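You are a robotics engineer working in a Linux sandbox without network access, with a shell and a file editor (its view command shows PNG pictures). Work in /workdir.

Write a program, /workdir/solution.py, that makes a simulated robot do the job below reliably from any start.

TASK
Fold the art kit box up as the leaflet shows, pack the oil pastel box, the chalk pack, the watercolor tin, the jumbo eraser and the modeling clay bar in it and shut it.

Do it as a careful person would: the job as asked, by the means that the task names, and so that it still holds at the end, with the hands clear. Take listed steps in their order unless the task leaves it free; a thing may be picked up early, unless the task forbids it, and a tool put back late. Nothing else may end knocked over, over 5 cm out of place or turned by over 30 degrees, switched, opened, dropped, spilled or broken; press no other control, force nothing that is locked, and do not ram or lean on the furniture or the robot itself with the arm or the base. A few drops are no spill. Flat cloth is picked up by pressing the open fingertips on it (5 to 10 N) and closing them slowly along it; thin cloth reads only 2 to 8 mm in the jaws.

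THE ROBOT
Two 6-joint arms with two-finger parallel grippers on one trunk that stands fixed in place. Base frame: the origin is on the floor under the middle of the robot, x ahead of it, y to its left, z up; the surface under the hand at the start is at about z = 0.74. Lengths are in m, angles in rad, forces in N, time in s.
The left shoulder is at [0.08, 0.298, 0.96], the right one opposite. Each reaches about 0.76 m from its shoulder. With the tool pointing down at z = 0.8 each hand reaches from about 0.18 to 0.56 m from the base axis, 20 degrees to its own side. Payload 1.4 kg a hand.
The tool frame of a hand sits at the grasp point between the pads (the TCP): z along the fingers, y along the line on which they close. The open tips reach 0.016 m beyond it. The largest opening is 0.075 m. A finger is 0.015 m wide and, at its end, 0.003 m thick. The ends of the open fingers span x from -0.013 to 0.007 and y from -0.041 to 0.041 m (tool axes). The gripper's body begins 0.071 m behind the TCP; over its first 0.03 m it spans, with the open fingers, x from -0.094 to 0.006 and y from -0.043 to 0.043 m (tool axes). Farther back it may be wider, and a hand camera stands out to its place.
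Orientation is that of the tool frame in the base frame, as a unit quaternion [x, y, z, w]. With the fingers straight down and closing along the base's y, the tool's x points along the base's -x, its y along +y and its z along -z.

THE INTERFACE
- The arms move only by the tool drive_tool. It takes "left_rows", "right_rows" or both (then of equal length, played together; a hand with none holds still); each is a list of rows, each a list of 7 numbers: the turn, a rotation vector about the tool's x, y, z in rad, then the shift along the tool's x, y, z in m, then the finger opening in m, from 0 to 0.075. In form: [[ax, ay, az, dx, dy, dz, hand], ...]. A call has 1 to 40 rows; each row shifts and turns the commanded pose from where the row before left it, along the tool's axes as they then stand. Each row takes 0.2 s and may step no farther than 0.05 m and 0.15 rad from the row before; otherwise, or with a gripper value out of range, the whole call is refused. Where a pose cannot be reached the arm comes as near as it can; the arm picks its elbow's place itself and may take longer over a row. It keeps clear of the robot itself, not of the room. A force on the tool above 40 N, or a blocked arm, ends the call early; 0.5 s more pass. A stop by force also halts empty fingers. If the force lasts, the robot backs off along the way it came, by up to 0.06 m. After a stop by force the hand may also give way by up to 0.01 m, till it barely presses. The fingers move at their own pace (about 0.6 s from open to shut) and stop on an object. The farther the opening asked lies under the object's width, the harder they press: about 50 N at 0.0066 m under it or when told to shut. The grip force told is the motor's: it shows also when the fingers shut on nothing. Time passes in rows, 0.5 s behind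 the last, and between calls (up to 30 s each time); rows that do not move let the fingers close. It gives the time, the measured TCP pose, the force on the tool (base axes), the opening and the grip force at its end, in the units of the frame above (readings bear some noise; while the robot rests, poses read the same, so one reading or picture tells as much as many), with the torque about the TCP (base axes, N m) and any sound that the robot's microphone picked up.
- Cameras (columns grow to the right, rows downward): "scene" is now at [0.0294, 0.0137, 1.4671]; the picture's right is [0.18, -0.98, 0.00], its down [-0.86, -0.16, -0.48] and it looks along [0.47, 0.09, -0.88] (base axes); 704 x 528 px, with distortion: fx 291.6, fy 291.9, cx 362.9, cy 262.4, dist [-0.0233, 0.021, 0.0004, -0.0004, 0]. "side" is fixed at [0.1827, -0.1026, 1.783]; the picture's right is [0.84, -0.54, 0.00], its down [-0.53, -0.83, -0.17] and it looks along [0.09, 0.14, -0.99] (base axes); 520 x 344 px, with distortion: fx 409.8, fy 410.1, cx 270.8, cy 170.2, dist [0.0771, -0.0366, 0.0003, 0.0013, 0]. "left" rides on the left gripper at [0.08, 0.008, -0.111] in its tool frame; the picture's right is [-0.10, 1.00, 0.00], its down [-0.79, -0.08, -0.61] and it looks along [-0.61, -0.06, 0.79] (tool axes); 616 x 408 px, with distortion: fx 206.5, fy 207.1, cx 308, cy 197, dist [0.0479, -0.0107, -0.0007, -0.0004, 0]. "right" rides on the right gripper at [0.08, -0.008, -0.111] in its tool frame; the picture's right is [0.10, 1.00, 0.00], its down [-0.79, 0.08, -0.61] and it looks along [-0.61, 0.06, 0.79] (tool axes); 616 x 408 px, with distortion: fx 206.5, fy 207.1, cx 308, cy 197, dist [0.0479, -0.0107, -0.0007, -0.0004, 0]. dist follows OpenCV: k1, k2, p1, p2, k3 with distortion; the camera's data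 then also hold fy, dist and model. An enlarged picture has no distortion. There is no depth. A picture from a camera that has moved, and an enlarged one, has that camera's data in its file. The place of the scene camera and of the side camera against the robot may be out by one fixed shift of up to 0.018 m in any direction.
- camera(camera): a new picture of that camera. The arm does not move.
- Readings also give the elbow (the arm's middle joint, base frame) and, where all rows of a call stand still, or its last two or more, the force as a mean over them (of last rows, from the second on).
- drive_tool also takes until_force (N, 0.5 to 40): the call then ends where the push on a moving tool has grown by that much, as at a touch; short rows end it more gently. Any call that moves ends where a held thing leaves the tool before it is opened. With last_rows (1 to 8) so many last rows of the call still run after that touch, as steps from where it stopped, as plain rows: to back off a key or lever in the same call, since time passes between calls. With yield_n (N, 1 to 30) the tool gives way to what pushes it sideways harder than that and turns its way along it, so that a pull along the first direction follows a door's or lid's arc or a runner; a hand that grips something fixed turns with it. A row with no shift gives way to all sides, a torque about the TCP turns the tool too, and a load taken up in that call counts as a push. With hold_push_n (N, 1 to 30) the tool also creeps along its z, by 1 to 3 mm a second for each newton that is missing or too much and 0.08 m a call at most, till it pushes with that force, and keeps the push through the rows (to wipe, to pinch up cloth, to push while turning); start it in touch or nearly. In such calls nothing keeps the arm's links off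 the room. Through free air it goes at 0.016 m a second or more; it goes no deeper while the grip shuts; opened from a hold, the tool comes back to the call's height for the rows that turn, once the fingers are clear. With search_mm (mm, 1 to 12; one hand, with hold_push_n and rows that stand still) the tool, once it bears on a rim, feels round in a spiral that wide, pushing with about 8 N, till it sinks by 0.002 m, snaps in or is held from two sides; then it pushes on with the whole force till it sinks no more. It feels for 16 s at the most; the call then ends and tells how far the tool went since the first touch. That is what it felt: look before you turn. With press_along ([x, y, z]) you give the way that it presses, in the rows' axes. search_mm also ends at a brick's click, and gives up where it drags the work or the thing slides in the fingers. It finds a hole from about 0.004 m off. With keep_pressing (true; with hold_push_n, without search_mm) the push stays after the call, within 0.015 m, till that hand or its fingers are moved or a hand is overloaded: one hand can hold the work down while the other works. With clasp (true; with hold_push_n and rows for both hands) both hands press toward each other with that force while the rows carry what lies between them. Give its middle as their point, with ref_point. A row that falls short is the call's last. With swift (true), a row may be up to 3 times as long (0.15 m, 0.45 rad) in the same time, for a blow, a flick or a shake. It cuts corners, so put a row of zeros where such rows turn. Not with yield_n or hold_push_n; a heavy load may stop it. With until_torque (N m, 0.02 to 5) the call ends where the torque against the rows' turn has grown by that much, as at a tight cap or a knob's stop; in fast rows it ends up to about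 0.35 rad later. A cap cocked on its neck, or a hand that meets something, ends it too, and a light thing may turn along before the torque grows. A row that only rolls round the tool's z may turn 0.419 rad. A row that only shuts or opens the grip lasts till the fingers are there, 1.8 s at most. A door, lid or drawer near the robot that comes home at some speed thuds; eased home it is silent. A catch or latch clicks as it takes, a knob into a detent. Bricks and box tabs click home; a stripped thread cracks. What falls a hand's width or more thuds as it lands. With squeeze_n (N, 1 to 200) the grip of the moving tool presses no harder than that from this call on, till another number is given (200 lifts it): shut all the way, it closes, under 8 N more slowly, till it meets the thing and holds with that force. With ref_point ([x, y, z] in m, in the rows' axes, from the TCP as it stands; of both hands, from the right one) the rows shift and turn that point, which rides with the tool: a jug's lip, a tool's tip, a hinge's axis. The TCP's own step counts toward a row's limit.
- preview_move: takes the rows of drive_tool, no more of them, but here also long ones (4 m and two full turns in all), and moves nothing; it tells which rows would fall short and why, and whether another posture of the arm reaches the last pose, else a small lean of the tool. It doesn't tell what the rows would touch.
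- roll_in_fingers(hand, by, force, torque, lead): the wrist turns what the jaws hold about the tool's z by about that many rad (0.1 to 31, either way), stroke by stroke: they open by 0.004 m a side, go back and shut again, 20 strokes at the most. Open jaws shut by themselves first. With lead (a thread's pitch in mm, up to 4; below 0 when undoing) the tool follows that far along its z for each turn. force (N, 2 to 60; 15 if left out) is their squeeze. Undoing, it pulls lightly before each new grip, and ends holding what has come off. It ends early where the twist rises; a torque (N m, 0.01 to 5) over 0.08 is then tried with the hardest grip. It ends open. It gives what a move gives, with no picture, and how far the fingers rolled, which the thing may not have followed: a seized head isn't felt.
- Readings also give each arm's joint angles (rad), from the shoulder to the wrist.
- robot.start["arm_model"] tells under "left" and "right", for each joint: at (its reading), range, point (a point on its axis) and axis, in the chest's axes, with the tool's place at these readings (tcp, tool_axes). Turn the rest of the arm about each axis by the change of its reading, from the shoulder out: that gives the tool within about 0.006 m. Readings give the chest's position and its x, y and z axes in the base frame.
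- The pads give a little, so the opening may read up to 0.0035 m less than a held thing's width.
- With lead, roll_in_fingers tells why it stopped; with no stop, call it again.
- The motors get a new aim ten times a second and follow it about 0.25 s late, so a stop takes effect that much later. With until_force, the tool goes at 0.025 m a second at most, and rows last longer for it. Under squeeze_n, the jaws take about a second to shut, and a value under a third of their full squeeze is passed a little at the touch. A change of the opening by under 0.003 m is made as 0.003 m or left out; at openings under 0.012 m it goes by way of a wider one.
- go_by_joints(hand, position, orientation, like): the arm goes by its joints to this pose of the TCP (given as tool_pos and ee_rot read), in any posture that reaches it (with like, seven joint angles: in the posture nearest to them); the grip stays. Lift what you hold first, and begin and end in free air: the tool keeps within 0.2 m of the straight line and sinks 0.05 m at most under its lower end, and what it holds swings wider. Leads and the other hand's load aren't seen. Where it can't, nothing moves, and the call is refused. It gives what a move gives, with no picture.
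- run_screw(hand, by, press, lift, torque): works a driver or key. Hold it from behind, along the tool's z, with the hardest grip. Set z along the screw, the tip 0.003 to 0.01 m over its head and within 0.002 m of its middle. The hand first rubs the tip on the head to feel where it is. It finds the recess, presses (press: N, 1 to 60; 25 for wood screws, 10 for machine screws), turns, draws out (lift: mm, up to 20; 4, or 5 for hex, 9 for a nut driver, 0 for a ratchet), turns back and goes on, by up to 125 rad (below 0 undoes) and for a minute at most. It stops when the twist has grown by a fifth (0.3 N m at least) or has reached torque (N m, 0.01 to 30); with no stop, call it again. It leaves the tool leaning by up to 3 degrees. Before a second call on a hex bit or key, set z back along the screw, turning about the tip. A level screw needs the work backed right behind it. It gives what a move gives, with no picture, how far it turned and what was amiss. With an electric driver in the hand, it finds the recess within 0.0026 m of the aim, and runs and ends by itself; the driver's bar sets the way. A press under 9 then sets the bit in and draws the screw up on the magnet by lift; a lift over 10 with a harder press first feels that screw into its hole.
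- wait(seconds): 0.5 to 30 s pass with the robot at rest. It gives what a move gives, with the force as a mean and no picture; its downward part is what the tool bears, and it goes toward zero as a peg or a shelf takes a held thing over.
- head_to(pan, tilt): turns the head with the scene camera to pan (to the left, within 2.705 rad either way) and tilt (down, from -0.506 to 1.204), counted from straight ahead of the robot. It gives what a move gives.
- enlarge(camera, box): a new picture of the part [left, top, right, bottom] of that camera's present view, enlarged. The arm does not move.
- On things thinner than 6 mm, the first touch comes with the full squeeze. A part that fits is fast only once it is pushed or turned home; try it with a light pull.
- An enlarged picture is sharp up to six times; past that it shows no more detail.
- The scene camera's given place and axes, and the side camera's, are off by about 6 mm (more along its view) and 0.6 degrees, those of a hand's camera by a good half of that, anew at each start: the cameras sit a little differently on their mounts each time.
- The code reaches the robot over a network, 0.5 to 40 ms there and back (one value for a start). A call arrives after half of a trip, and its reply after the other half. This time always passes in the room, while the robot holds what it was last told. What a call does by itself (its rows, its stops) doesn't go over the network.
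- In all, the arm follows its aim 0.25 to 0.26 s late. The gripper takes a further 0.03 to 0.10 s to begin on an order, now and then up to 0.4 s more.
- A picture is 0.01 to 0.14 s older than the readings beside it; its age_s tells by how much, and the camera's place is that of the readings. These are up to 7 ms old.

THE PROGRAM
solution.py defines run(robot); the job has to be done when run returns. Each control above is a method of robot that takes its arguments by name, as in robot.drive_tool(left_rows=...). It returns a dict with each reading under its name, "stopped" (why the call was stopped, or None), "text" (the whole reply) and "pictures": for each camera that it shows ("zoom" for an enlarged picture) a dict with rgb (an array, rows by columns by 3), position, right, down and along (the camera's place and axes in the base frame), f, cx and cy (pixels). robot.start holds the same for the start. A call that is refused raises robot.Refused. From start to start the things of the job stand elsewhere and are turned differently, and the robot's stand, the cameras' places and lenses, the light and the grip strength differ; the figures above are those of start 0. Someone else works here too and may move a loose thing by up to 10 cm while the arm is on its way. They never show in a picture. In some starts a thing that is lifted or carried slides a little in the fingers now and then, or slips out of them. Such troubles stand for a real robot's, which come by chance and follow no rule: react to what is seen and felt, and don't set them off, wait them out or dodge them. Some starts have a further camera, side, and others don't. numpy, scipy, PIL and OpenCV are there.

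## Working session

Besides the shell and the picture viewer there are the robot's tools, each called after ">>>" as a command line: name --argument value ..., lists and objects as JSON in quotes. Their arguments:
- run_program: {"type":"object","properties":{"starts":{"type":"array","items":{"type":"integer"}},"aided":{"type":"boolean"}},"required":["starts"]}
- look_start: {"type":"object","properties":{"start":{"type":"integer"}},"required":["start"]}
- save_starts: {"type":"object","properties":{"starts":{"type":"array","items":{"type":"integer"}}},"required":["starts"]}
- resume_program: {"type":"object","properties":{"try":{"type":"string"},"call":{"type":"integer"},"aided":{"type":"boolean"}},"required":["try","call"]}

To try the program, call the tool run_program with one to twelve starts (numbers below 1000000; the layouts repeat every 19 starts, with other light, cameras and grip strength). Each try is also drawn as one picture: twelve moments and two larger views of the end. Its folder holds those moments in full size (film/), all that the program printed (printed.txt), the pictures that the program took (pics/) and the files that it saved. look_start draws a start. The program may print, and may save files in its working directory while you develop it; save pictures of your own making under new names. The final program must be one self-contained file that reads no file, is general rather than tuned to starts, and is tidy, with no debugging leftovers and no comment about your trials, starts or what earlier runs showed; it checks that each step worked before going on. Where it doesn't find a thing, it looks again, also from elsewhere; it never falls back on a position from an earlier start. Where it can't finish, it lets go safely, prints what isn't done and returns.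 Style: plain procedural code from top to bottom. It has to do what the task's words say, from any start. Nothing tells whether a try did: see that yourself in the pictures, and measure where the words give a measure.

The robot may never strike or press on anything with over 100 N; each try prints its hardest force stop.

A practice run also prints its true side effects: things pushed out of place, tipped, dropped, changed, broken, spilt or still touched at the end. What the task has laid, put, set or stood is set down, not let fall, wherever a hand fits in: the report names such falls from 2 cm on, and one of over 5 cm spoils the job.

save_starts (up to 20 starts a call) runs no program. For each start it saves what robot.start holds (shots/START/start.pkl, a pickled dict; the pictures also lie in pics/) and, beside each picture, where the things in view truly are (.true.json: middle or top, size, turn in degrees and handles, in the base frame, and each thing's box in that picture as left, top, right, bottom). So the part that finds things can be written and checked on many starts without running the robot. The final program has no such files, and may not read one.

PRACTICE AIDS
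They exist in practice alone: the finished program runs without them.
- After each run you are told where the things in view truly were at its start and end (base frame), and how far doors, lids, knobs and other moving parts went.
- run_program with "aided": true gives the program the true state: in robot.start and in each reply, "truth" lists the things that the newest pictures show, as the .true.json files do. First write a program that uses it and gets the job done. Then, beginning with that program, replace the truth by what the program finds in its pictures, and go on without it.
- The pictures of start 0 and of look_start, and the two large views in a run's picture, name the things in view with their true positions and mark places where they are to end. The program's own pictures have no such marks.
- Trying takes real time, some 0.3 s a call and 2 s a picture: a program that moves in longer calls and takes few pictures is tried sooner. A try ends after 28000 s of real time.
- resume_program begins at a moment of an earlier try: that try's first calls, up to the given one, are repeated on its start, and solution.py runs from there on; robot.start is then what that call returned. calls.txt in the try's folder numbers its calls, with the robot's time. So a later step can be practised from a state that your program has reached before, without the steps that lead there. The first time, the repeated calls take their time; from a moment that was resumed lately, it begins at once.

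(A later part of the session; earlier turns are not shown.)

```bash
cd /workdir; cat src/b_box.py src/e_fold.py
```

```text
# ---------------------------------------------------------------- the box
# Box frame: origin under the middle of the floor, u along the front wall and away from the robot,
# v toward the front wall, z up. Lengths in this frame are in mm.

CARD = 3.0
SIDE_U, FRONT_V, EAR_V, WALL = 111.2, 91.6, 88.2, 53.1


def mirrored(half):
    return half + [(-u, v) for u, v in half[::-1]]


def blank():
    """Panels of the flat blank: name -> (parent, point on the crease, way out from it, outline)."""
    panels = {
        'floor': (None, (0, 0), U, mirrored([(111.2, -91.6), (111.2, 91.6)])),
        'front': ('floor', (0, 91.6), V, mirrored([(112, 91.6), (112, 144.7)])),
        'top': ('front', (0, 144.7), V, mirrored([(108.5, 144.7), (108.5, 151.1)])),
        'inner': ('top', (0, 151.1), V, mirrored([(108.3, 151.1), (105.5, 201.3), (78, 201.3), (76.5, 204.3),
                                                  (45.5, 204.3), (44, 201.3)])),
        'back': ('floor', (0, -91.6), -V, mirrored([(111, -144.8), (111, -91.6)])),
        'lid': ('back', (0, -144.8), -V, mirrored([(107, -317.5), (107, -144.8)])),
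        'flap': ('lid', (0, -317.5), -V, mirrored([(90.3, -361.7), (102, -317.5)]))}
    for side, s in (('far', 1), ('near', -1)):
        wall = [(111.2, -88.2), (163.8, -88.2), (163.8, 88.2), (111.2, 88.2)]
        wing = [(107, -310), (151.5, -293), (151.5, -200), (139, -177), (127, -161), (117, -154), (107, -151)]
        ear = [(114.5, 88.2), (162.3, 88.2), (162.3, 127), (152, 147.5), (114.5, 147.5)]
        panels[side] = ('floor', (s * 111.2, 0), s * U, [(s * u, v) for u, v in wall])
        panels[side + ' wing'] = ('lid', (s * 107, 0), s * U, [(s * u, v) for u, v in wing])
        for end, e in (('front', 1), ('back', -1)):
            panels[f'{side} {end}'] = (side, (0, e * 88.2), e * V, [(s * u, e * v) for u, v in ear])
    return panels


PANELS = blank()


def panel_frames(angles):
    """For crease angles in degrees: where each panel has gone from the flat blank, in the box frame."""
    frames = {}
    for name, (parent, point, out, _) in PANELS.items():
        R = turn(int(out[0] != 0), np.radians(angles.get(name, 0)) * (out[1] - out[0]))
        hinge = np.array([*point, CARD / 2])
        frames[name] = frames[parent] @ pose(R, hinge - R @ hinge) if parent else np.eye(4)
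    return frames


def inside(outline, points):
    a = np.array(outline, float)
    b = np.roll(a, -1, 0)
    u, v = points[..., :1], points[..., 1:2]
    spans = (a[:, 1] > v) != (b[:, 1] > v)
    cut = a[:, 0] + (v - a[:, 1]) * (b[:, 0] - a[:, 0]) / (b[:, 1] - a[:, 1] + 1e-9)
    return (spans & (u < cut)).sum(-1) % 2 == 1


def panel_points(name, step=8):
    a = np.array(PANELS[name][3], float)
    grid = np.mgrid[a[:, 0].min() + 1:a[:, 0].max():step, a[:, 1].min() + 1:a[:, 1].max():step].reshape(2, -1).T
    rim = [np.linspace(p, q, int(np.linalg.norm(q - p) / step) + 2) for p, q in zip(a, np.roll(a, -1, 0))]
    flat = np.concatenate([grid[inside(a, grid)], *rim])
    return np.c_[flat, np.full(len(flat), CARD / 2)]


PANEL_POINTS = {name: panel_points(name) for name in PANELS}



def blank_map():
    """Which panel covers each square millimetre of the flat blank, or -1."""
    grid = np.mgrid[-400:400, -400:400].transpose(1, 2, 0) + 0.5
    return np.max([np.where(inside(panel[3], grid), k, -1) for k, panel in enumerate(PANELS.values())], 0)


BLANK_MAP = blank_map()


def panel_at(points):
    cell = np.clip(points[..., :2] + 400, 0, 799).astype(int)
    return BLANK_MAP[cell[..., 0], cell[..., 1]]


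def rim_points(step=5):
    """Points on the panels' outlines: place, outward direction, panel, and the panel beyond (-1 at a cut edge)."""
    rows = []
    for k, (_, _, _, outline) in enumerate(PANELS.values()):
        a = np.array(outline, float)
        for p, q in zip(a, np.roll(a, -1, 0)):
            count, out = int(np.linalg.norm(q - p) / step), unit([q[1] - p[1], p[0] - q[0]])
            out = -out if inside(a, (p + q) / 2 + out) else out
            rows += [(*(p + (i + 0.5) / count * (q - p)), CARD / 2, *out, 0, k) for i in range(count)]
    rows = np.array(rows)
    return rows[:, :3], rows[:, 3:6], rows[:, 6].astype(int), panel_at(rows[:, :3] + 1.2 * rows[:, 3:6])


RIM, RIM_OUT, RIM_PANEL, RIM_BEYOND = rim_points()

# ---------------------------------------------------------------- folding

def pad(point, out, along, lean, slant, yaw=0, w=75, force=(0, 0, 0), other=(0, 0, 0)):
    """The pad of the finger on the side `out` at a point. The tool's x lies about along `along`;
    the wrist leans by `lean` toward `out` and by `slant` toward `along`."""
    out, along = swing(yaw, out, along), swing(yaw, along, -out)
    down = swing(slant, -Z, -along)
    R = axes(swing(lean, down, -out), swing(slant, along, -Z))
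    return stop(point, R, w, force, np.sign(R[:, 1] @ out), other)


def press_on(hand, spot, R, force):
    """Set the shut fingers gently on a spot and lean on it."""
    spot = spot + S['floor'][hand] * Z
    move(hand, *[stop(spot + z * Z, R) for z in (9, 6.5, 4, 1.5, -1)], stop(spot, R, force=force))
    return lambda f: stop(spot, R, force=f)


def plan_stroke(after, ways, spots, force, step=30, sweeps=(), in_line=False):
    """Of these ways (cost, hand, stops) take the best, while the other hand holds the box on one of the spots.
    `after` holds the angles that the creases should keep."""
    tops = [(*thing['slot'], CARD + thing['size'][2], 0) for name, thing in SUPPLIES.items() if name in S['packed'] and thing['squeeze'] > 10]
    spots, force = (tops, force * 10 / np.linalg.norm(force)) if tops else (spots, force)
    cloud = box_cloud(*[S['angles'] | angles for angles in ({}, *sweeps)])
    cost, hand, stops, spot, R = choose(ways, spots, force, cloud, in_line)
    return dict(action=make_stroke, cost=cost, hand=hand, stops=stops, spot=spot, R=R, force=force, step=step, after=after)


def shifted(stops, mm):
    """All stops of a stroke, so much higher."""
    return {stage: [dict(p, T=raised(p, mm)['T']) for p in path] for stage, path in stops.items()}


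def make_stroke(hand, stops, spot, R, force, step, **_):
    holder = OTHER[hand]
    travel({hand: stops['near'][0], holder: stop(spot + 12 * Z, R)})
    held = stop(spot + S['floor'][holder] * Z, R, force=force)
    rehearse(*[{hand: stops[stage], holder: [held]} for stage in ('land', 'push', 'fold', 'seat') if stage in stops])
    hold = press_on(holder, spot, R, force * Z)
    if 'land' in stops:
        move(hand, *stops['land'], step=3)
    if 'feel' in stops:
        move(hand, *stops['feel'], rest=1)
        off = np.clip(fingertip(hand)[2] - S['floor'][hand], -8, 8)
        S['floor'][hand] += off / 2
        stops = shifted(stops, off)
    go({hand: stops['push'], holder: [hold(force * Z), hold(force)]}, step)
    move(hand, *stops['fold'], step=step)
    for p in stops.get('seat', []):
        move(hand, p, step=8, rest=3)
    go({hand: stops['leave'], holder: [hold(force * [0.5, 0.5, 1]), hold(force * Z)]})
    move(holder, hold(0 * Z), raised(hold(0 * Z), 10))


def lift_ways(out, hinge, length, places, radial, tangential, top):
    """Ways to catch the edge of a flat panel with the tip of a pad and bend it up by `top` degrees."""
    def stops(hand, along, place, slant):
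        def at(angle, force=(0, 0, 0), off=0, up=0):
            point = (hinge + off) * out + place * np.cross(Z, out) + length * swing(angle, out)
            return pad(point + (up + S['floor'][hand]) * Z, out, along, 6, slant, 12 * np.sign(slant), 75, force)

        def pushing(angle, share=1):
            return at(angle, share * (min(0.2 + angle / 18, 1) * tangential * swing(angle + 90, out)
                                      - radial * swing(angle, out)))

        return dict(near=[at(0, off=9, up=12)], land=[at(0, off=9, up=-1.5)], feel=[at(0, -5 * Z, off=9)],
                    push=[at(0, -2 * Z, off=3, up=-1), at(0, -2 * Z - radial * out, up=-1)],
                    fold=[pushing(a) for a in np.linspace(0, top, 8)[1:]],
                    leave=[pushing(0.7 * top, 0.4), at(top / 2), at(top / 2, off=10)])

    return [(abs(slant - 4) / 25 + abs(place) / 100, hand, stops(hand, s * np.cross(Z, out), place, slant))
            for hand in HANDS for s in (1, -1) for place in places for slant in (8, 15, -8)]


def side_stops(hand, out, along, v, slant, now):
    """A pad catches the edge of a side wall, which stands at `now` degrees, and presses it nearly flat on the floor."""
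    edge = 52.6
    height = edge * np.sin(np.radians(now))
    depth = min(height, 12)

    def at(angle, force=(0, 0, 0), off=0, up=0, w=75):
        radius = edge - (depth + 2) * (angle > 90)
        point = (SIDE_U + off) * out + v * V + radius * swing(angle, out) - depth * (angle <= 90) * Z
        return pad(point + (up + S['floor'][hand]) * Z, out, along, 6, slant, 12 * np.sign(slant), w, force)

    def pushing(angle, radial, tangential):
        force = tangential * swing(angle + 90, out) - radial * swing(angle, out)
        return at(angle, force, up=2 * (angle > 90), w=np.interp(angle, [75, 120], [75, 34]))

    down = 2 * Z * (height <= depth)
    return dict(near=[at(now, off=9, up=12)], land=[at(now, off=9, up=-1.5)],
                push=[at(now, -down, off=3, up=-1), at(now, -down / 2 - 5 * out, up=-1)],
                fold=[pushing(a, np.clip(5 / np.tan(np.radians(a)), 1.5, 8), min(1 + (a - now) / 4, 5.3))
                      for a in np.r_[now + 8:124:12]]
                + [pushing(133, 2, 6.5), pushing(141, 3, 11), pushing(149, 3, 15)] + [pushing(156, 3, 17)] * 35,
                leave=[pushing(135, 1, 5), pushing(110, 0, 2), at(80, w=40), at(80, off=12, up=5, w=40)])


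def floor_spots(out, depths, widths=(-30, 0, 30)):
    """Spots on the box's floor, so far toward `out`; the farther, the better."""
    return [(*(d * out + w * np.cross(Z, out) + CARD * Z), (max(depths) - d) / 200 + abs(w) / 100)
            for d in depths for w in widths]


def plan_side(side):
    out, now = U if side == 'far' else -U, S['angles'][side]
    if now < 6:
        return plan_stroke({side: 14}, lift_ways(out, SIDE_U, 52.6, (-60, -30, 0, 30, 60), 9.5, 5.5, 42),
                           floor_spots(out, (-45, -10, 25), range(-60, 61, 20)), 6 * out - 18 * Z, in_line=True)
    ways = [(abs(slant - 4) / 25 + abs(v) / 100, hand, side_stops(hand, out, along, v, slant, now))
            for hand in HANDS for along in (V, -V) for v in (-60, -30, 0, 30, 60) for slant in (8, 16, 24, -8, -16)]
    return plan_stroke({side: 86, side + ' front': -28, side + ' back': -28}, ways, floor_spots(out, (-70, -45, -20)), 3 * out - 14 * Z)


def ear_stops(out, end, along, lean, slant, roll):
    """The outer finger sweeps the ear in, the inner one takes over, and both pinch it against its wall."""
    R = axes(swing(lean, swing(slant, -Z, -along), -out), swing(roll, swing(slant, along, -Z), out))
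    middle = 103 + 12 * np.tan(np.radians(lean))
    lead = 5 + 20 * np.tan(np.radians(45 - slant)) if along @ end > 0 else 6

    def at(u, v, z, w, push=0, angle=0):
        return stop(u * out + (v + lead) * end + z * Z, R, w, push * swing(angle, -out, -end))

    return dict(near=[at(126, 126, 65, 70)], push=[at(126, 126, 20, 70), at(100, 128, 18, 60)],
                fold=[at(84, 130, 18, 56, 1), at(68, 126, 18, 46, 1.2, 25), at(56, 112, 20, 38, 1.2, 55),
                      at(50, 82, 24, 38, 1.2, 90), at(54, 112, 24, 42), at(62, 140, 24, 50), at(118, 140, 26, 66),
                      at(116, 116, 28, 70, 1, 60), at(113, 92, 32, 72, 1.5, 80),
                      at(112, 75, 32, 68, 1.5, 90), at(middle, 58, 31, 55, 1.2, 90),
                      at(middle, 48, 30, 35, 0.6, 90)] + [at(middle, 48, 30, 17)] * 3,
                leave=[at(middle, 58, 30, 55), at(111, 80, 32, 70), at(112, 102, 34, 72), at(112, 106, 78, 72)])


def plan_ear(ear):
    out, end = U if 'far' in ear else -U, V if 'front' in ear else -V
    ways = [(max(5 - lean, 0) / 10 + max(lean - 5, 0) / 20 + abs(roll) / 25 + abs(tilt - (30 if s > 0 else 10)) / 20, hand,
             ear_stops(out, end, s * end, lean, s * tilt, roll))
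            for hand in HANDS for s in (1, -1) for lean in (0, -8, 8, -16, 16) for tilt in (25, 15, 35, 5, -5)
            for roll in (0, -15, 15)]
    spots = [(*(u * out + v * end + CARD * Z), np.hypot(u, v) / 150) for u in (-50, 0) for v in (-50, -10)]
    return plan_stroke({ear: 83}, ways, spots, -12 * Z, 15)


def inner_wall(u, front, top, inner, radius):
    """A point on the inner wall, so far from its crease."""
    return (u * U + FRONT_V * V + CARD / 2 * Z + WALL * swing(front, V) + 6.4 * swing(front + top, V)
            + radius * swing(front + top + inner, V))


def crease_stops(hand, along, u, slant):
    """The jaws slip over the inner wall; one fingertip holds the front wall down while they bend its top crease."""
    _, v, z = inner_wall(u, *[S['angles'][name] for name in ('front', 'top', 'inner')], 50.2) - FRONT_V * V
    now, length = np.degrees(np.arctan2(z, v)), np.hypot(v, z)

    def edge(angle, depth, lean, w, radial=0, tangential=0, off=0):
        point = u * U + (FRONT_V + off) * V + length * swing(angle, V) - depth * swing(lean, Z, V)
        force = tangential * swing(angle + 90, V) - radial * swing(angle, V)
        return pad(point + S['floor'][hand] * Z, V, along, lean, slant, 0, w, force)

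    def wall(angle, radius, lean, w, down=0, up=0):
        point = u * U + FRONT_V * V + radius * swing(angle, V) + (CARD + up + S['floor'][hand]) * Z
        return pad(point, -V, along, -lean, slant, 0, w, -down * Z)

    return dict(near=[edge(now, -2, 6, 60, off=10)], land=[edge(now, 12, 6, 60, off=10)],
                push=[edge(now, 12, 6, 60, off=3), edge(now, 12, 6, 60, 3)],
                fold=[edge(now + 12, 12, 14, 60, 4, 2.5), edge(now / 2 + 38, 14, 14, 60, 2, 2.7), edge(62, 14, 10, 56, 1, 2.7)]
                + [edge(80, 14, 6, 50, 0.5, 2.7)] * 8 + [edge(55, 18, 20, 50, 0, 1), edge(29, 22, 38, 50)]
                + [wall(53, 42, 38, 42), wall(37, 42, 37, 34, 1), wall(27, 42, 28, 30, 4), wall(14, 42, 13, 26, 7),
                   wall(0, 43, 0, 22, 10), wall(0, 48, 0, 11, 10)] + [wall(0, 53, 0, 0, 9)] * 3 + [wall(0, 53, -22, 0, 9)] * 8,
                leave=[wall(0, 53, 0, 0, 5), wall(0, 48, 4, 25, 2), wall(0, 42, 8, 55, up=8), wall(0, 42, 8, 55, up=85)])


def raise_stops(hand, along, u, slant):
    """A pad against the creased top of the front wall stands that wall up."""
    now = [S['angles'][name] for name in ('front', 'top', 'inner')]
    outside = max(inner_wall(u, *now, r)[1] for r in (0, 53)) + 10

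    def at(v, z, force=(0, 0, 0)):
        return pad([u, v, z + S['floor'][hand]], V, along, 5, slant, 0, 75, force)

    def pushing(angle, inward):
        _, v, z = inner_wall(u, angle, 0, 0, -6.4)
        return at(v + 1.5 + 15 / np.tan(np.radians(angle)) * (angle > 85), max(z - 17, 3), max(2 - angle / 30, 0) * Z - inward * V)

    first = max(now[0] + 8, 22)
< truncated lines 283-293 >
...ong, lean, slant, 0, w, [0, -push, -down], [0, *other])

    free = at(105, 27, 0, 34)
    return dict(near=[at(180, 58, 50, 54)], push=[at(180, 33, 50, 54), at(164, 33, 50, 54)],
                fold=[at(135, 32, 50, 54, 0, (-1.5, -0.3)), at(110, 31, 50, 54, 0, (-2, -1.5)),
                      at(93, 29, 51, 54, 5, (-1.5, -1.5)), at(93, 29, 41, 53, 4, (-0.5, -4)),
                      at(93, 28, 31, 52, 2.5, (0, -6.5)), at(93, 27, 18, 47, 3, (3, -8.5)),
                      at(93, 26, 3, 38, 7, (5, -8)), at(100, 25, -14, 34, 9, (7.5, -7)),
                      at(99, 25, -14, 22, 9, (8, -7)), at(94, 25, -12, 8, 1, down=8), at(94, 25, -12, 8, 1, down=8)],
                seat=[at(97, 25, -17, 12, 1, down=10), at(100, 26, -21, 15, 1, down=12), at(103, 27, -25, 18, 1, down=14), at(105, 27, -25, 22, 1, down=14), at(106, 27, -25, 26, 1, down=8)],
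                leave=[at(107, 27, -15, 32), free, raised(free, 55), raised(free, 90)])


def plan_front(_):
    def ways(stops, slants):
        return [(abs(slant) / 20 + abs(u) / 60, hand, stops(hand, along, u, slant))
                for hand in HANDS for along in (U, -U) for u in (-25, 0, 25) for slant in slants]

    front, top = S['angles']['front'], S['angles']['top']
    if on_panel('inner', (0, 201))[2] < 13:
        return plan_stroke(dict(front=10, top=4, inner=3), lift_ways(V, FRONT_V, 109.7, (-25, 0, 25), 9, 3, 44),
                           floor_spots(V, (-20, 5, 30)), 5 * V - 18 * Z, in_line=True)
    if top < 30:
        return plan_stroke(dict(front=10, top=54, inner=3), ways(crease_stops, (0, 8, -8, 16, -16)),
                           floor_spots(V, (-50, -25, 0)), 2 * V - 16 * Z, 15)
    if front < 30:
        return plan_stroke(dict(front=43, top=55, inner=3), ways(raise_stops, (0, 10, -10, 20, -20)),
                           floor_spots(V, (-60, -40, -20)), 3 * V - 18 * Z, 15)
    return plan_stroke(LATCHED, ways(roll_stops, (0, 10, -10, 20, -20)), floor_spots(V, (-65, -45)), 2 * V - 18 * Z, 15)


def on_panel(name, point, **angles):
    """Where a point (u, v) of the flat blank has gone, with these creases at other angles than now."""
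    return carry(panel_frames(S['angles'] | angles)[name], [*point, CARD / 2])


def lid_stops(hand, along, u, slant, lean):
    """A pad goes under the flap and bends the lid up; then the jaws take the flap and draw the back wall after it."""
    def at(back, lid, w=75, push=0, pull=0, off=0, depth=26):
        angle = back + lid
        leaning = np.interp(angle, [20, 64, 90], [lean, 27, 4])
        edge = on_panel('flap', (u, -361.7), back=back, lid=lid)
        point = edge - depth * swing(max(angle, 90 - leaning), -V) - (1.5 + off) * swing(leaning, V)
        point[2] = max(point[2], 10) + S['floor'][hand]
        return pad(point, -V, along, leaning, slant, 0, w, push * swing(angle + 90, -V) + pull * swing(angle, -V))

    now = S['angles']['back'], S['angles']['lid']
    return dict(near=[at(*now, off=22, depth=-20)], push=[at(*now, off=22), at(*now, off=5)],
                fold=[at(*state, push=1.2) for state in np.linspace([now[0], now[1] + 8, 75], [8, 56, 30], 7)]
                + [at(8, 56, 0, 1)] * 4 + [at(*state, 0, 1, 7.5) for state in np.linspace([14, 52], [66, 24], 5)]
                + [at(66, 24, 0, 1, 7.5)] * 12,
                leave=[at(50, 26, 0, 0.3, 1), at(32, 28, 0)] + [at(32, 28, 50, off=22)] * 2 + [at(32, 28, 50, off=22, depth=-25)])


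def behind_lid(u, back, lid, along_lid, off=0):
    """A point behind the lid's outer face, so far from its hinge."""
    return on_panel('lid', (u, -144.8 - along_lid), back=back, lid=lid) - (1.5 + off) * swing(back + lid + 90, -V)


def back_stops(hand, along, u, slant, lean):
    """The shut fingers push the lid upright, come in low behind it, wedge the back wall up and press it home."""
    def at(v, z, push=0):
        return pad([u, v, z + S['floor'][hand]], -V, along, lean, slant, 0, 0, push * V)

    def on_lid(*place, push=0):
        return at(*behind_lid(u, *place)[1:], push)

    now = S['angles']['back'], S['angles']['lid']
    low = np.clip(WALL * np.sin(np.radians(now[0])) - 5, 8, 16)
    return dict(near=[on_lid(*now, 240, 30)], push=[on_lid(*now, 195, 30), on_lid(*now, 190, 10)],
                fold=[on_lid(*place, push=0.6) for place in ((32, 35, 190), (44, 46, 185), (46, 42, 125))]
                + [at(-155, 75, 0.6), at(-163, low + 6, 0.6), at(-150, low, 1), at(-135, low, 2), at(-120, low + 6, 4),
                   at(-108, 30, 5.5), at(-100, 36, 6.5)] + [at(-93, 40, 8.5)] * 32,
                leave=[at(-110, 34, 4), at(-150, 30), at(-205, 60), at(-250, 130)])


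def plan_back(_):
    spots = floor_spots(-V, (-55, -35, -10, 20))
    flat = max(S['angles'][name] for name in ('far wing', 'near wing', 'flap')) < 35
    if flat and on_panel('flap', (0, -361.7))[2] < 18:
        return plan_stroke(dict(back=4, lid=5), lift_ways(-V, FRONT_V, 270, (-40, 0, 40), 5, 1.3, 36), spots, -2 * V - 16 * Z)
    if flat and S['angles']['back'] < 13:
        ways = [(abs(slant) / 20 + abs(u) / 100 + (50 - lean) / 20, hand, lid_stops(hand, along, u, slant, lean))
                for hand in HANDS for along in (U, -U) for u in (-40, 0, 40) for slant in (0, 12, -12, 24, -24)
                for lean in (50, 40, 30)]
        return plan_stroke(dict(back=20, lid=23), ways, floor_spots(-V, (-5, 15, 40)), -20 * Z, sweeps=[dict(back=80, lid=12)])
    ways = [(abs(slant) / 20 + abs(u) / 60 + abs(45 - lean) / 10, hand, back_stops(hand, along, u, slant, lean))
            for hand in HANDS for along in (U, -U) for u in (-30, 0, 30) for slant in (0, 12, -12, 24, -24)
            for lean in (45, 38)]
    return plan_stroke(dict(back=42, lid=27), ways, spots, -3 * V - 20 * Z, sweeps=[dict(back=91, lid=a) for a in (0, 22)])


def lid_axes(**angles):
    """The direction from the lid's hinge to its flap, and the normal of its inner face."""
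    frame = panel_frames(S['angles'] | angles)['lid']
    return -frame[:3, 1], frame[:3, 2]


def wing_bend_stops(name, tilt, facing, first, last):
    """The jaws take a wing by its top corner and turn it about its crease."""
    out, (up, inward) = PANELS[name][2], lid_axes()
    root = on_panel('lid', (107 * out[0], -276 + tilt / 4))

    def at(tool, wing, w, back=0):
        along = swing(tool, out, inward)
        R = axes(-swing(tilt, up, along), facing * swing(tilt, along, -up))
        return stop(root + (27 - tilt / 15) * swing(wing, out, inward) - back * R[:, 2], R, w)

    now = S['angles'][name]
    first = max(first, now)
    return dict(near=[at(first, now, 50, 50)], push=[at(first, now, 50), at(first, now, 50)],
                fold=[at(first, (first + now) / 2, 20)] + [at(first, first, 0)] * 3
                + [at(a, a, 0) for a in np.linspace(first, last, 9)[1:]] + [at(last, last, 0)] * 10,
                leave=[at(a, a, 0) for a in np.linspace(last, 70, 4)] + [at(70, 70, 36)] * 2 + [at(70, 70, 36, 55)])


def wing_press_stops(name, tilt, facing, first):
    """The back of one finger pushes a wing upright by its edge; the hand, turned by `first` degrees at the start,
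    turns till the other finger is behind the lid, and they press the wing flat against the lid."""
    out, (up, inward) = PANELS[name][2], lid_axes()
    root = on_panel('lid', (107 * out[0], -279 + tilt / 4))

    def at(beyond, over, turned, w, push=0, lift=0):
        if turned > first:
            turned, w = first, np.interp(first, [26, 52, 78], [46, 40, 22])
        along = swing(turned, out, inward)
        R = axes(-swing(tilt, up, along), facing * swing(tilt, along, -up))
        point = root + beyond * out + over * inward + 6 * abs(R[:, 2] @ up) * along - lift * R[:, 2]
        return stop(point, R, w, -push * out, np.sign(R[:, 1] @ swing(turned + 90, out, inward)))

    return dict(near=[at(44, 27, 78, 20, lift=35)], push=[at(44, 27, 78, 20)],
                fold=[at(18, 26, 78, 20, 0.8), at(4, 26, 78, 24, 2), at(2, 25, 52, 40, 2.2), at(1, 25, 26, 46, 2.4),
                      at(-2, 25, 0, 44, 3), at(-13, 24, 0, 36, 5), at(-24, 19, 0, 25, 5.5), at(-29, 10, 0, 12, 3.5)]
                + [at(-29, 5, 0, 0, 1.5)] * 15,
                leave=[at(-26, 25, 0, 30), at(-10, 48, 0, 60), at(10, 55, 0, 70), at(25, 55, 0, 70, lift=40)])


def flap_stops(along, u, slant, low):
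    """The jaws take the flap and turn it about its crease, while the lid leans back to `low` degrees."""
    back, lid, now = (S['angles'][name] for name in ('back', 'lid', 'flap'))

    def at(flap, w, away=0):
        give = max(back + lid - low, 0) * np.clip((flap - now) / 55, 0, 1) / 2
        angles = dict(back=back - give, lid=lid - give, flap=flap)
        frame = panel_frames(S['angles'] | angles)['flap']
        R = axes(swing(slant, frame[:3, 1], -along), swing(slant, along, frame[:3, 1]))
        return stop(on_panel('flap', (u, -339), **angles) - away * R[:, 2], R, w)

    return dict(near=[at(now, 60, 50)], push=[at(now, 60), at(now, 60)],
                fold=[at(now, 0)] * 4 + [at(a, 0) for a in np.linspace(now, 118, 7)[1:]] + [at(118, 0)] * 12,
                leave=[at(85, 0), at(58, 0), at(58, 50), at(58, 50), at(58, 50, 50)])


def plan_wing(wing):
    out, spots = PANELS[wing][2], floor_spots(-V, (-10, 20, 50), (-50, 0, 50))
    if S['angles']['back'] < 30:
        return plan_back('back')
    if S['angles'][wing] < 55:
        ways = [(first / 60 + (130 - last) / 20, hand, wing_bend_stops(wing, tilt, facing, first, last))
                for hand in HANDS for tilt, facing in ((0, -1), (15, -1), (30, -1), (45, 1), (60, 1))
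                for first in (0, 20, 40) for last in (130, 120)]
        return plan_stroke({wing: 70}, ways, spots, -20 * Z, 20)
    ways = [(max(3 * (95 - S['angles'][wing]) - first, 0) / 15 + first / 200, hand, wing_press_stops(wing, tilt, facing, first))
            for hand in HANDS for tilt, facing in ((0, -1), (15, -1), (30, -1), (35, 1), (45, 1), (60, 1))
            for first in (78, 60, 40, 10)]
    return plan_stroke({wing: 99}, ways, spots, 2 * out - 20 * Z, 20)


def plan_flap(_):
    ways = [(abs(slant) / 20 + abs(u) / 50 + (low - 20) / 20, hand, flap_stops(along, u, slant, low))
            for hand in HANDS for along in (U, -U) for u in (-40, 0, 40) for slant in (0, 15, -15) for low in (50, 35, 20)]
    return plan_stroke(dict(back=5, lid=22, flap=58), ways, floor_spots(-V, (-50, -20, 10), (-50, 0, 50)), -12 * Z, 20)


def reopen_stops(hand, along, u, slant):
    """The shut fingers draw a lid that has sprung up back by its flap and lay it flat."""
    def at(back, lid, over, push=0):
        point = behind_lid(u, back, lid, 166, -3 - over) + S['floor'][hand] * Z
        return pad(point, V, along, 5, slant, 0, 0, -push * swing(back + lid + 90, -V))

    back, lid = S['angles']['back'], S['angles']['lid']
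    return dict(near=[raised(at(back, lid, 62), 15)], push=[at(back, lid, 62)],
                fold=[at(0.7 * back, 0.8 * lid, 30, 0.5), at(0.35 * back, 0.7 * lid, 15, 0.8), at(2, 0.5 * lid, 3, 1)] + [at(0, 3, 0, 1.5)] * 8,
                leave=[at(5, 25, 5), at(25, 35, 25), at(25, 35, 65)])


def shut_stops(hand, along, u, slant):
    """The upper finger raises the lid, bears on it near its hinge till the back wall is up, and slides on to its middle."""
    def at(back, lid, along_lid, push=0, off=0, lean=45, w=52, slide=0):
        point = behind_lid(u, back, lid, along_lid, off) + S['floor'][hand] * Z
        return pad(point, V, along, -lean, slant, 0, w, push * (swing(back + lid + 90, -V) + slide * swing(back + lid, -V)))

    def bearing(lid, push, off=0):
        return at(89, lid, 100, push, off, np.interp(lid, [58, 90], [40, 27]), 0, 0.3)

    back, lid = S['angles']['back'], S['angles']['lid']
    return dict(near=[at(back, lid, 205, off=21, lean=32)], push=[at(back, lid, 172, off=21, lean=38), at(back, lid, 165, off=8, lean=40)],
                fold=[at(b, a, d, f, 3) for b, a, d, f in ((30, 35, 165, 0.4), (48, 47, 160, 0.6), (52, 44, 100, 0.8), (58, 42, 38, 2),
                                                           (74, 44, 36, 3), (90, 48, 36, 4.4), (90, 56, 38, 5))],
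                slide=[at(90, 58, 48, 4.6, 1, 42, 34, 0.6), at(90, 60, 70, 3.4, 0, 40, 0, 0.7), at(90, 62, 104, 2.4, 0, 40, 0, 0.7)],
                dip=[bearing(66, 2.8)], sweep=[bearing(66, 3), bearing(66, 3.4), bearing(66, 3.8)],
                down=[bearing(70, 4.8), bearing(75, 6.5), bearing(82, 9), bearing(88, 10.5)],
                home=[bearing(89, 10)] * 2 + [bearing(93, 9)],
                leave=[bearing(91, 0), bearing(90, 0, 50)])


def guide_stops(hand, along, u, slant):
    """The fingers back the front wall; then the back of one guides the flap in behind that wall."""
    def at(v, z, w=0, lean=22, push=0):
        return pad([u, v, z + S['floor'][hand]], -V, along, -lean, slant, 0, w, -push * V)

    return dict(near=[at(115, 75, 0, 40)], push=[at(115, 42, 0, 40), at(99, 42, 0, 40), at(98, 42, 0, 40, 0.8)],
                fold=[at(96, 42, 0, 40, push) for push in (0.8, 0.8, 0.8, 1.2, 1.8, 2.2, 2.4)],
                slide=[at(95, 42, 0, 40, push) for push in (3.4, 2.6, 1.6)],
                dip=[at(130, 50, 0, 40), at(135, 102, 68)],
                sweep=[at(105, 96, 68), at(89, 86, 68, push=1.4), at(75, 80, 68, push=2.7)],
                down=[at(74, 66, 68, push=2.9), at(74, 57, 68, push=2.9), at(75, 57, 68, push=2.8), at(77, 58, 68, push=2.4)],
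                home=[at(85, 84, 68, push=0.8), at(112, 90, 68)], leave=[at(120, 110, 68)])


def plan_shut(_):
    """Shut the lid; first open one that has sprung up again, and make up for a wing or flap that has come unfolded."""
    def ways(hand, stops, places):
        return [(abs(slant) / 20 + abs(u) / 40, hand, stops(hand, along, u, slant))
                for along in (U, -U) for u in places for slant in (0, 12, -12, 24, -24)]

    wing = min(('far wing', 'near wing'), key=S['angles'].get)
    if S['angles']['lid'] > 38:
        return plan_stroke(dict(back=12, lid=28), ways('right', reopen_stops, (-20, 0, 20)), floor_spots(V, (40, 60), (-50, 0, 50)), V - 14 * Z, 15)
    if S['angles'][wing] < 84:
        return plan_wing(wing)
    if S['angles']['flap'] < 48:
        return plan_flap('flap')
    right = reachable(ways('right', shut_stops, (-20, 0, 20)))[0]
    u = in_box(carry(right[2]['push'][0]['T'], TIP))[0]
    left = reachable(ways('left', guide_stops, (u,)))[0]
    return dict(action=shut, cost=right[0] + left[0], right=right[2], left=left[2], after=dict(back=88, lid=94, flap=86))


def shut(right, left, **_):
    travel({'right': right['near'][0], 'left': left['near'][0]})
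    rehearse(*[{'right': right[stage], 'left': left[stage]} for stage in ('push', 'fold', 'slide', 'dip', 'sweep', 'down')])
    for stage, step, rest in (('push', 15, 0), ('fold', 15, 0), ('slide', 10, 0), ('dip', 12, 2), ('sweep', 6, 2), ('down', 3, 5), ('home', 6, 4), ('leave', 15, 0)):
        go({'right': right[stage], 'left': left[stage]}, step, rest)
```

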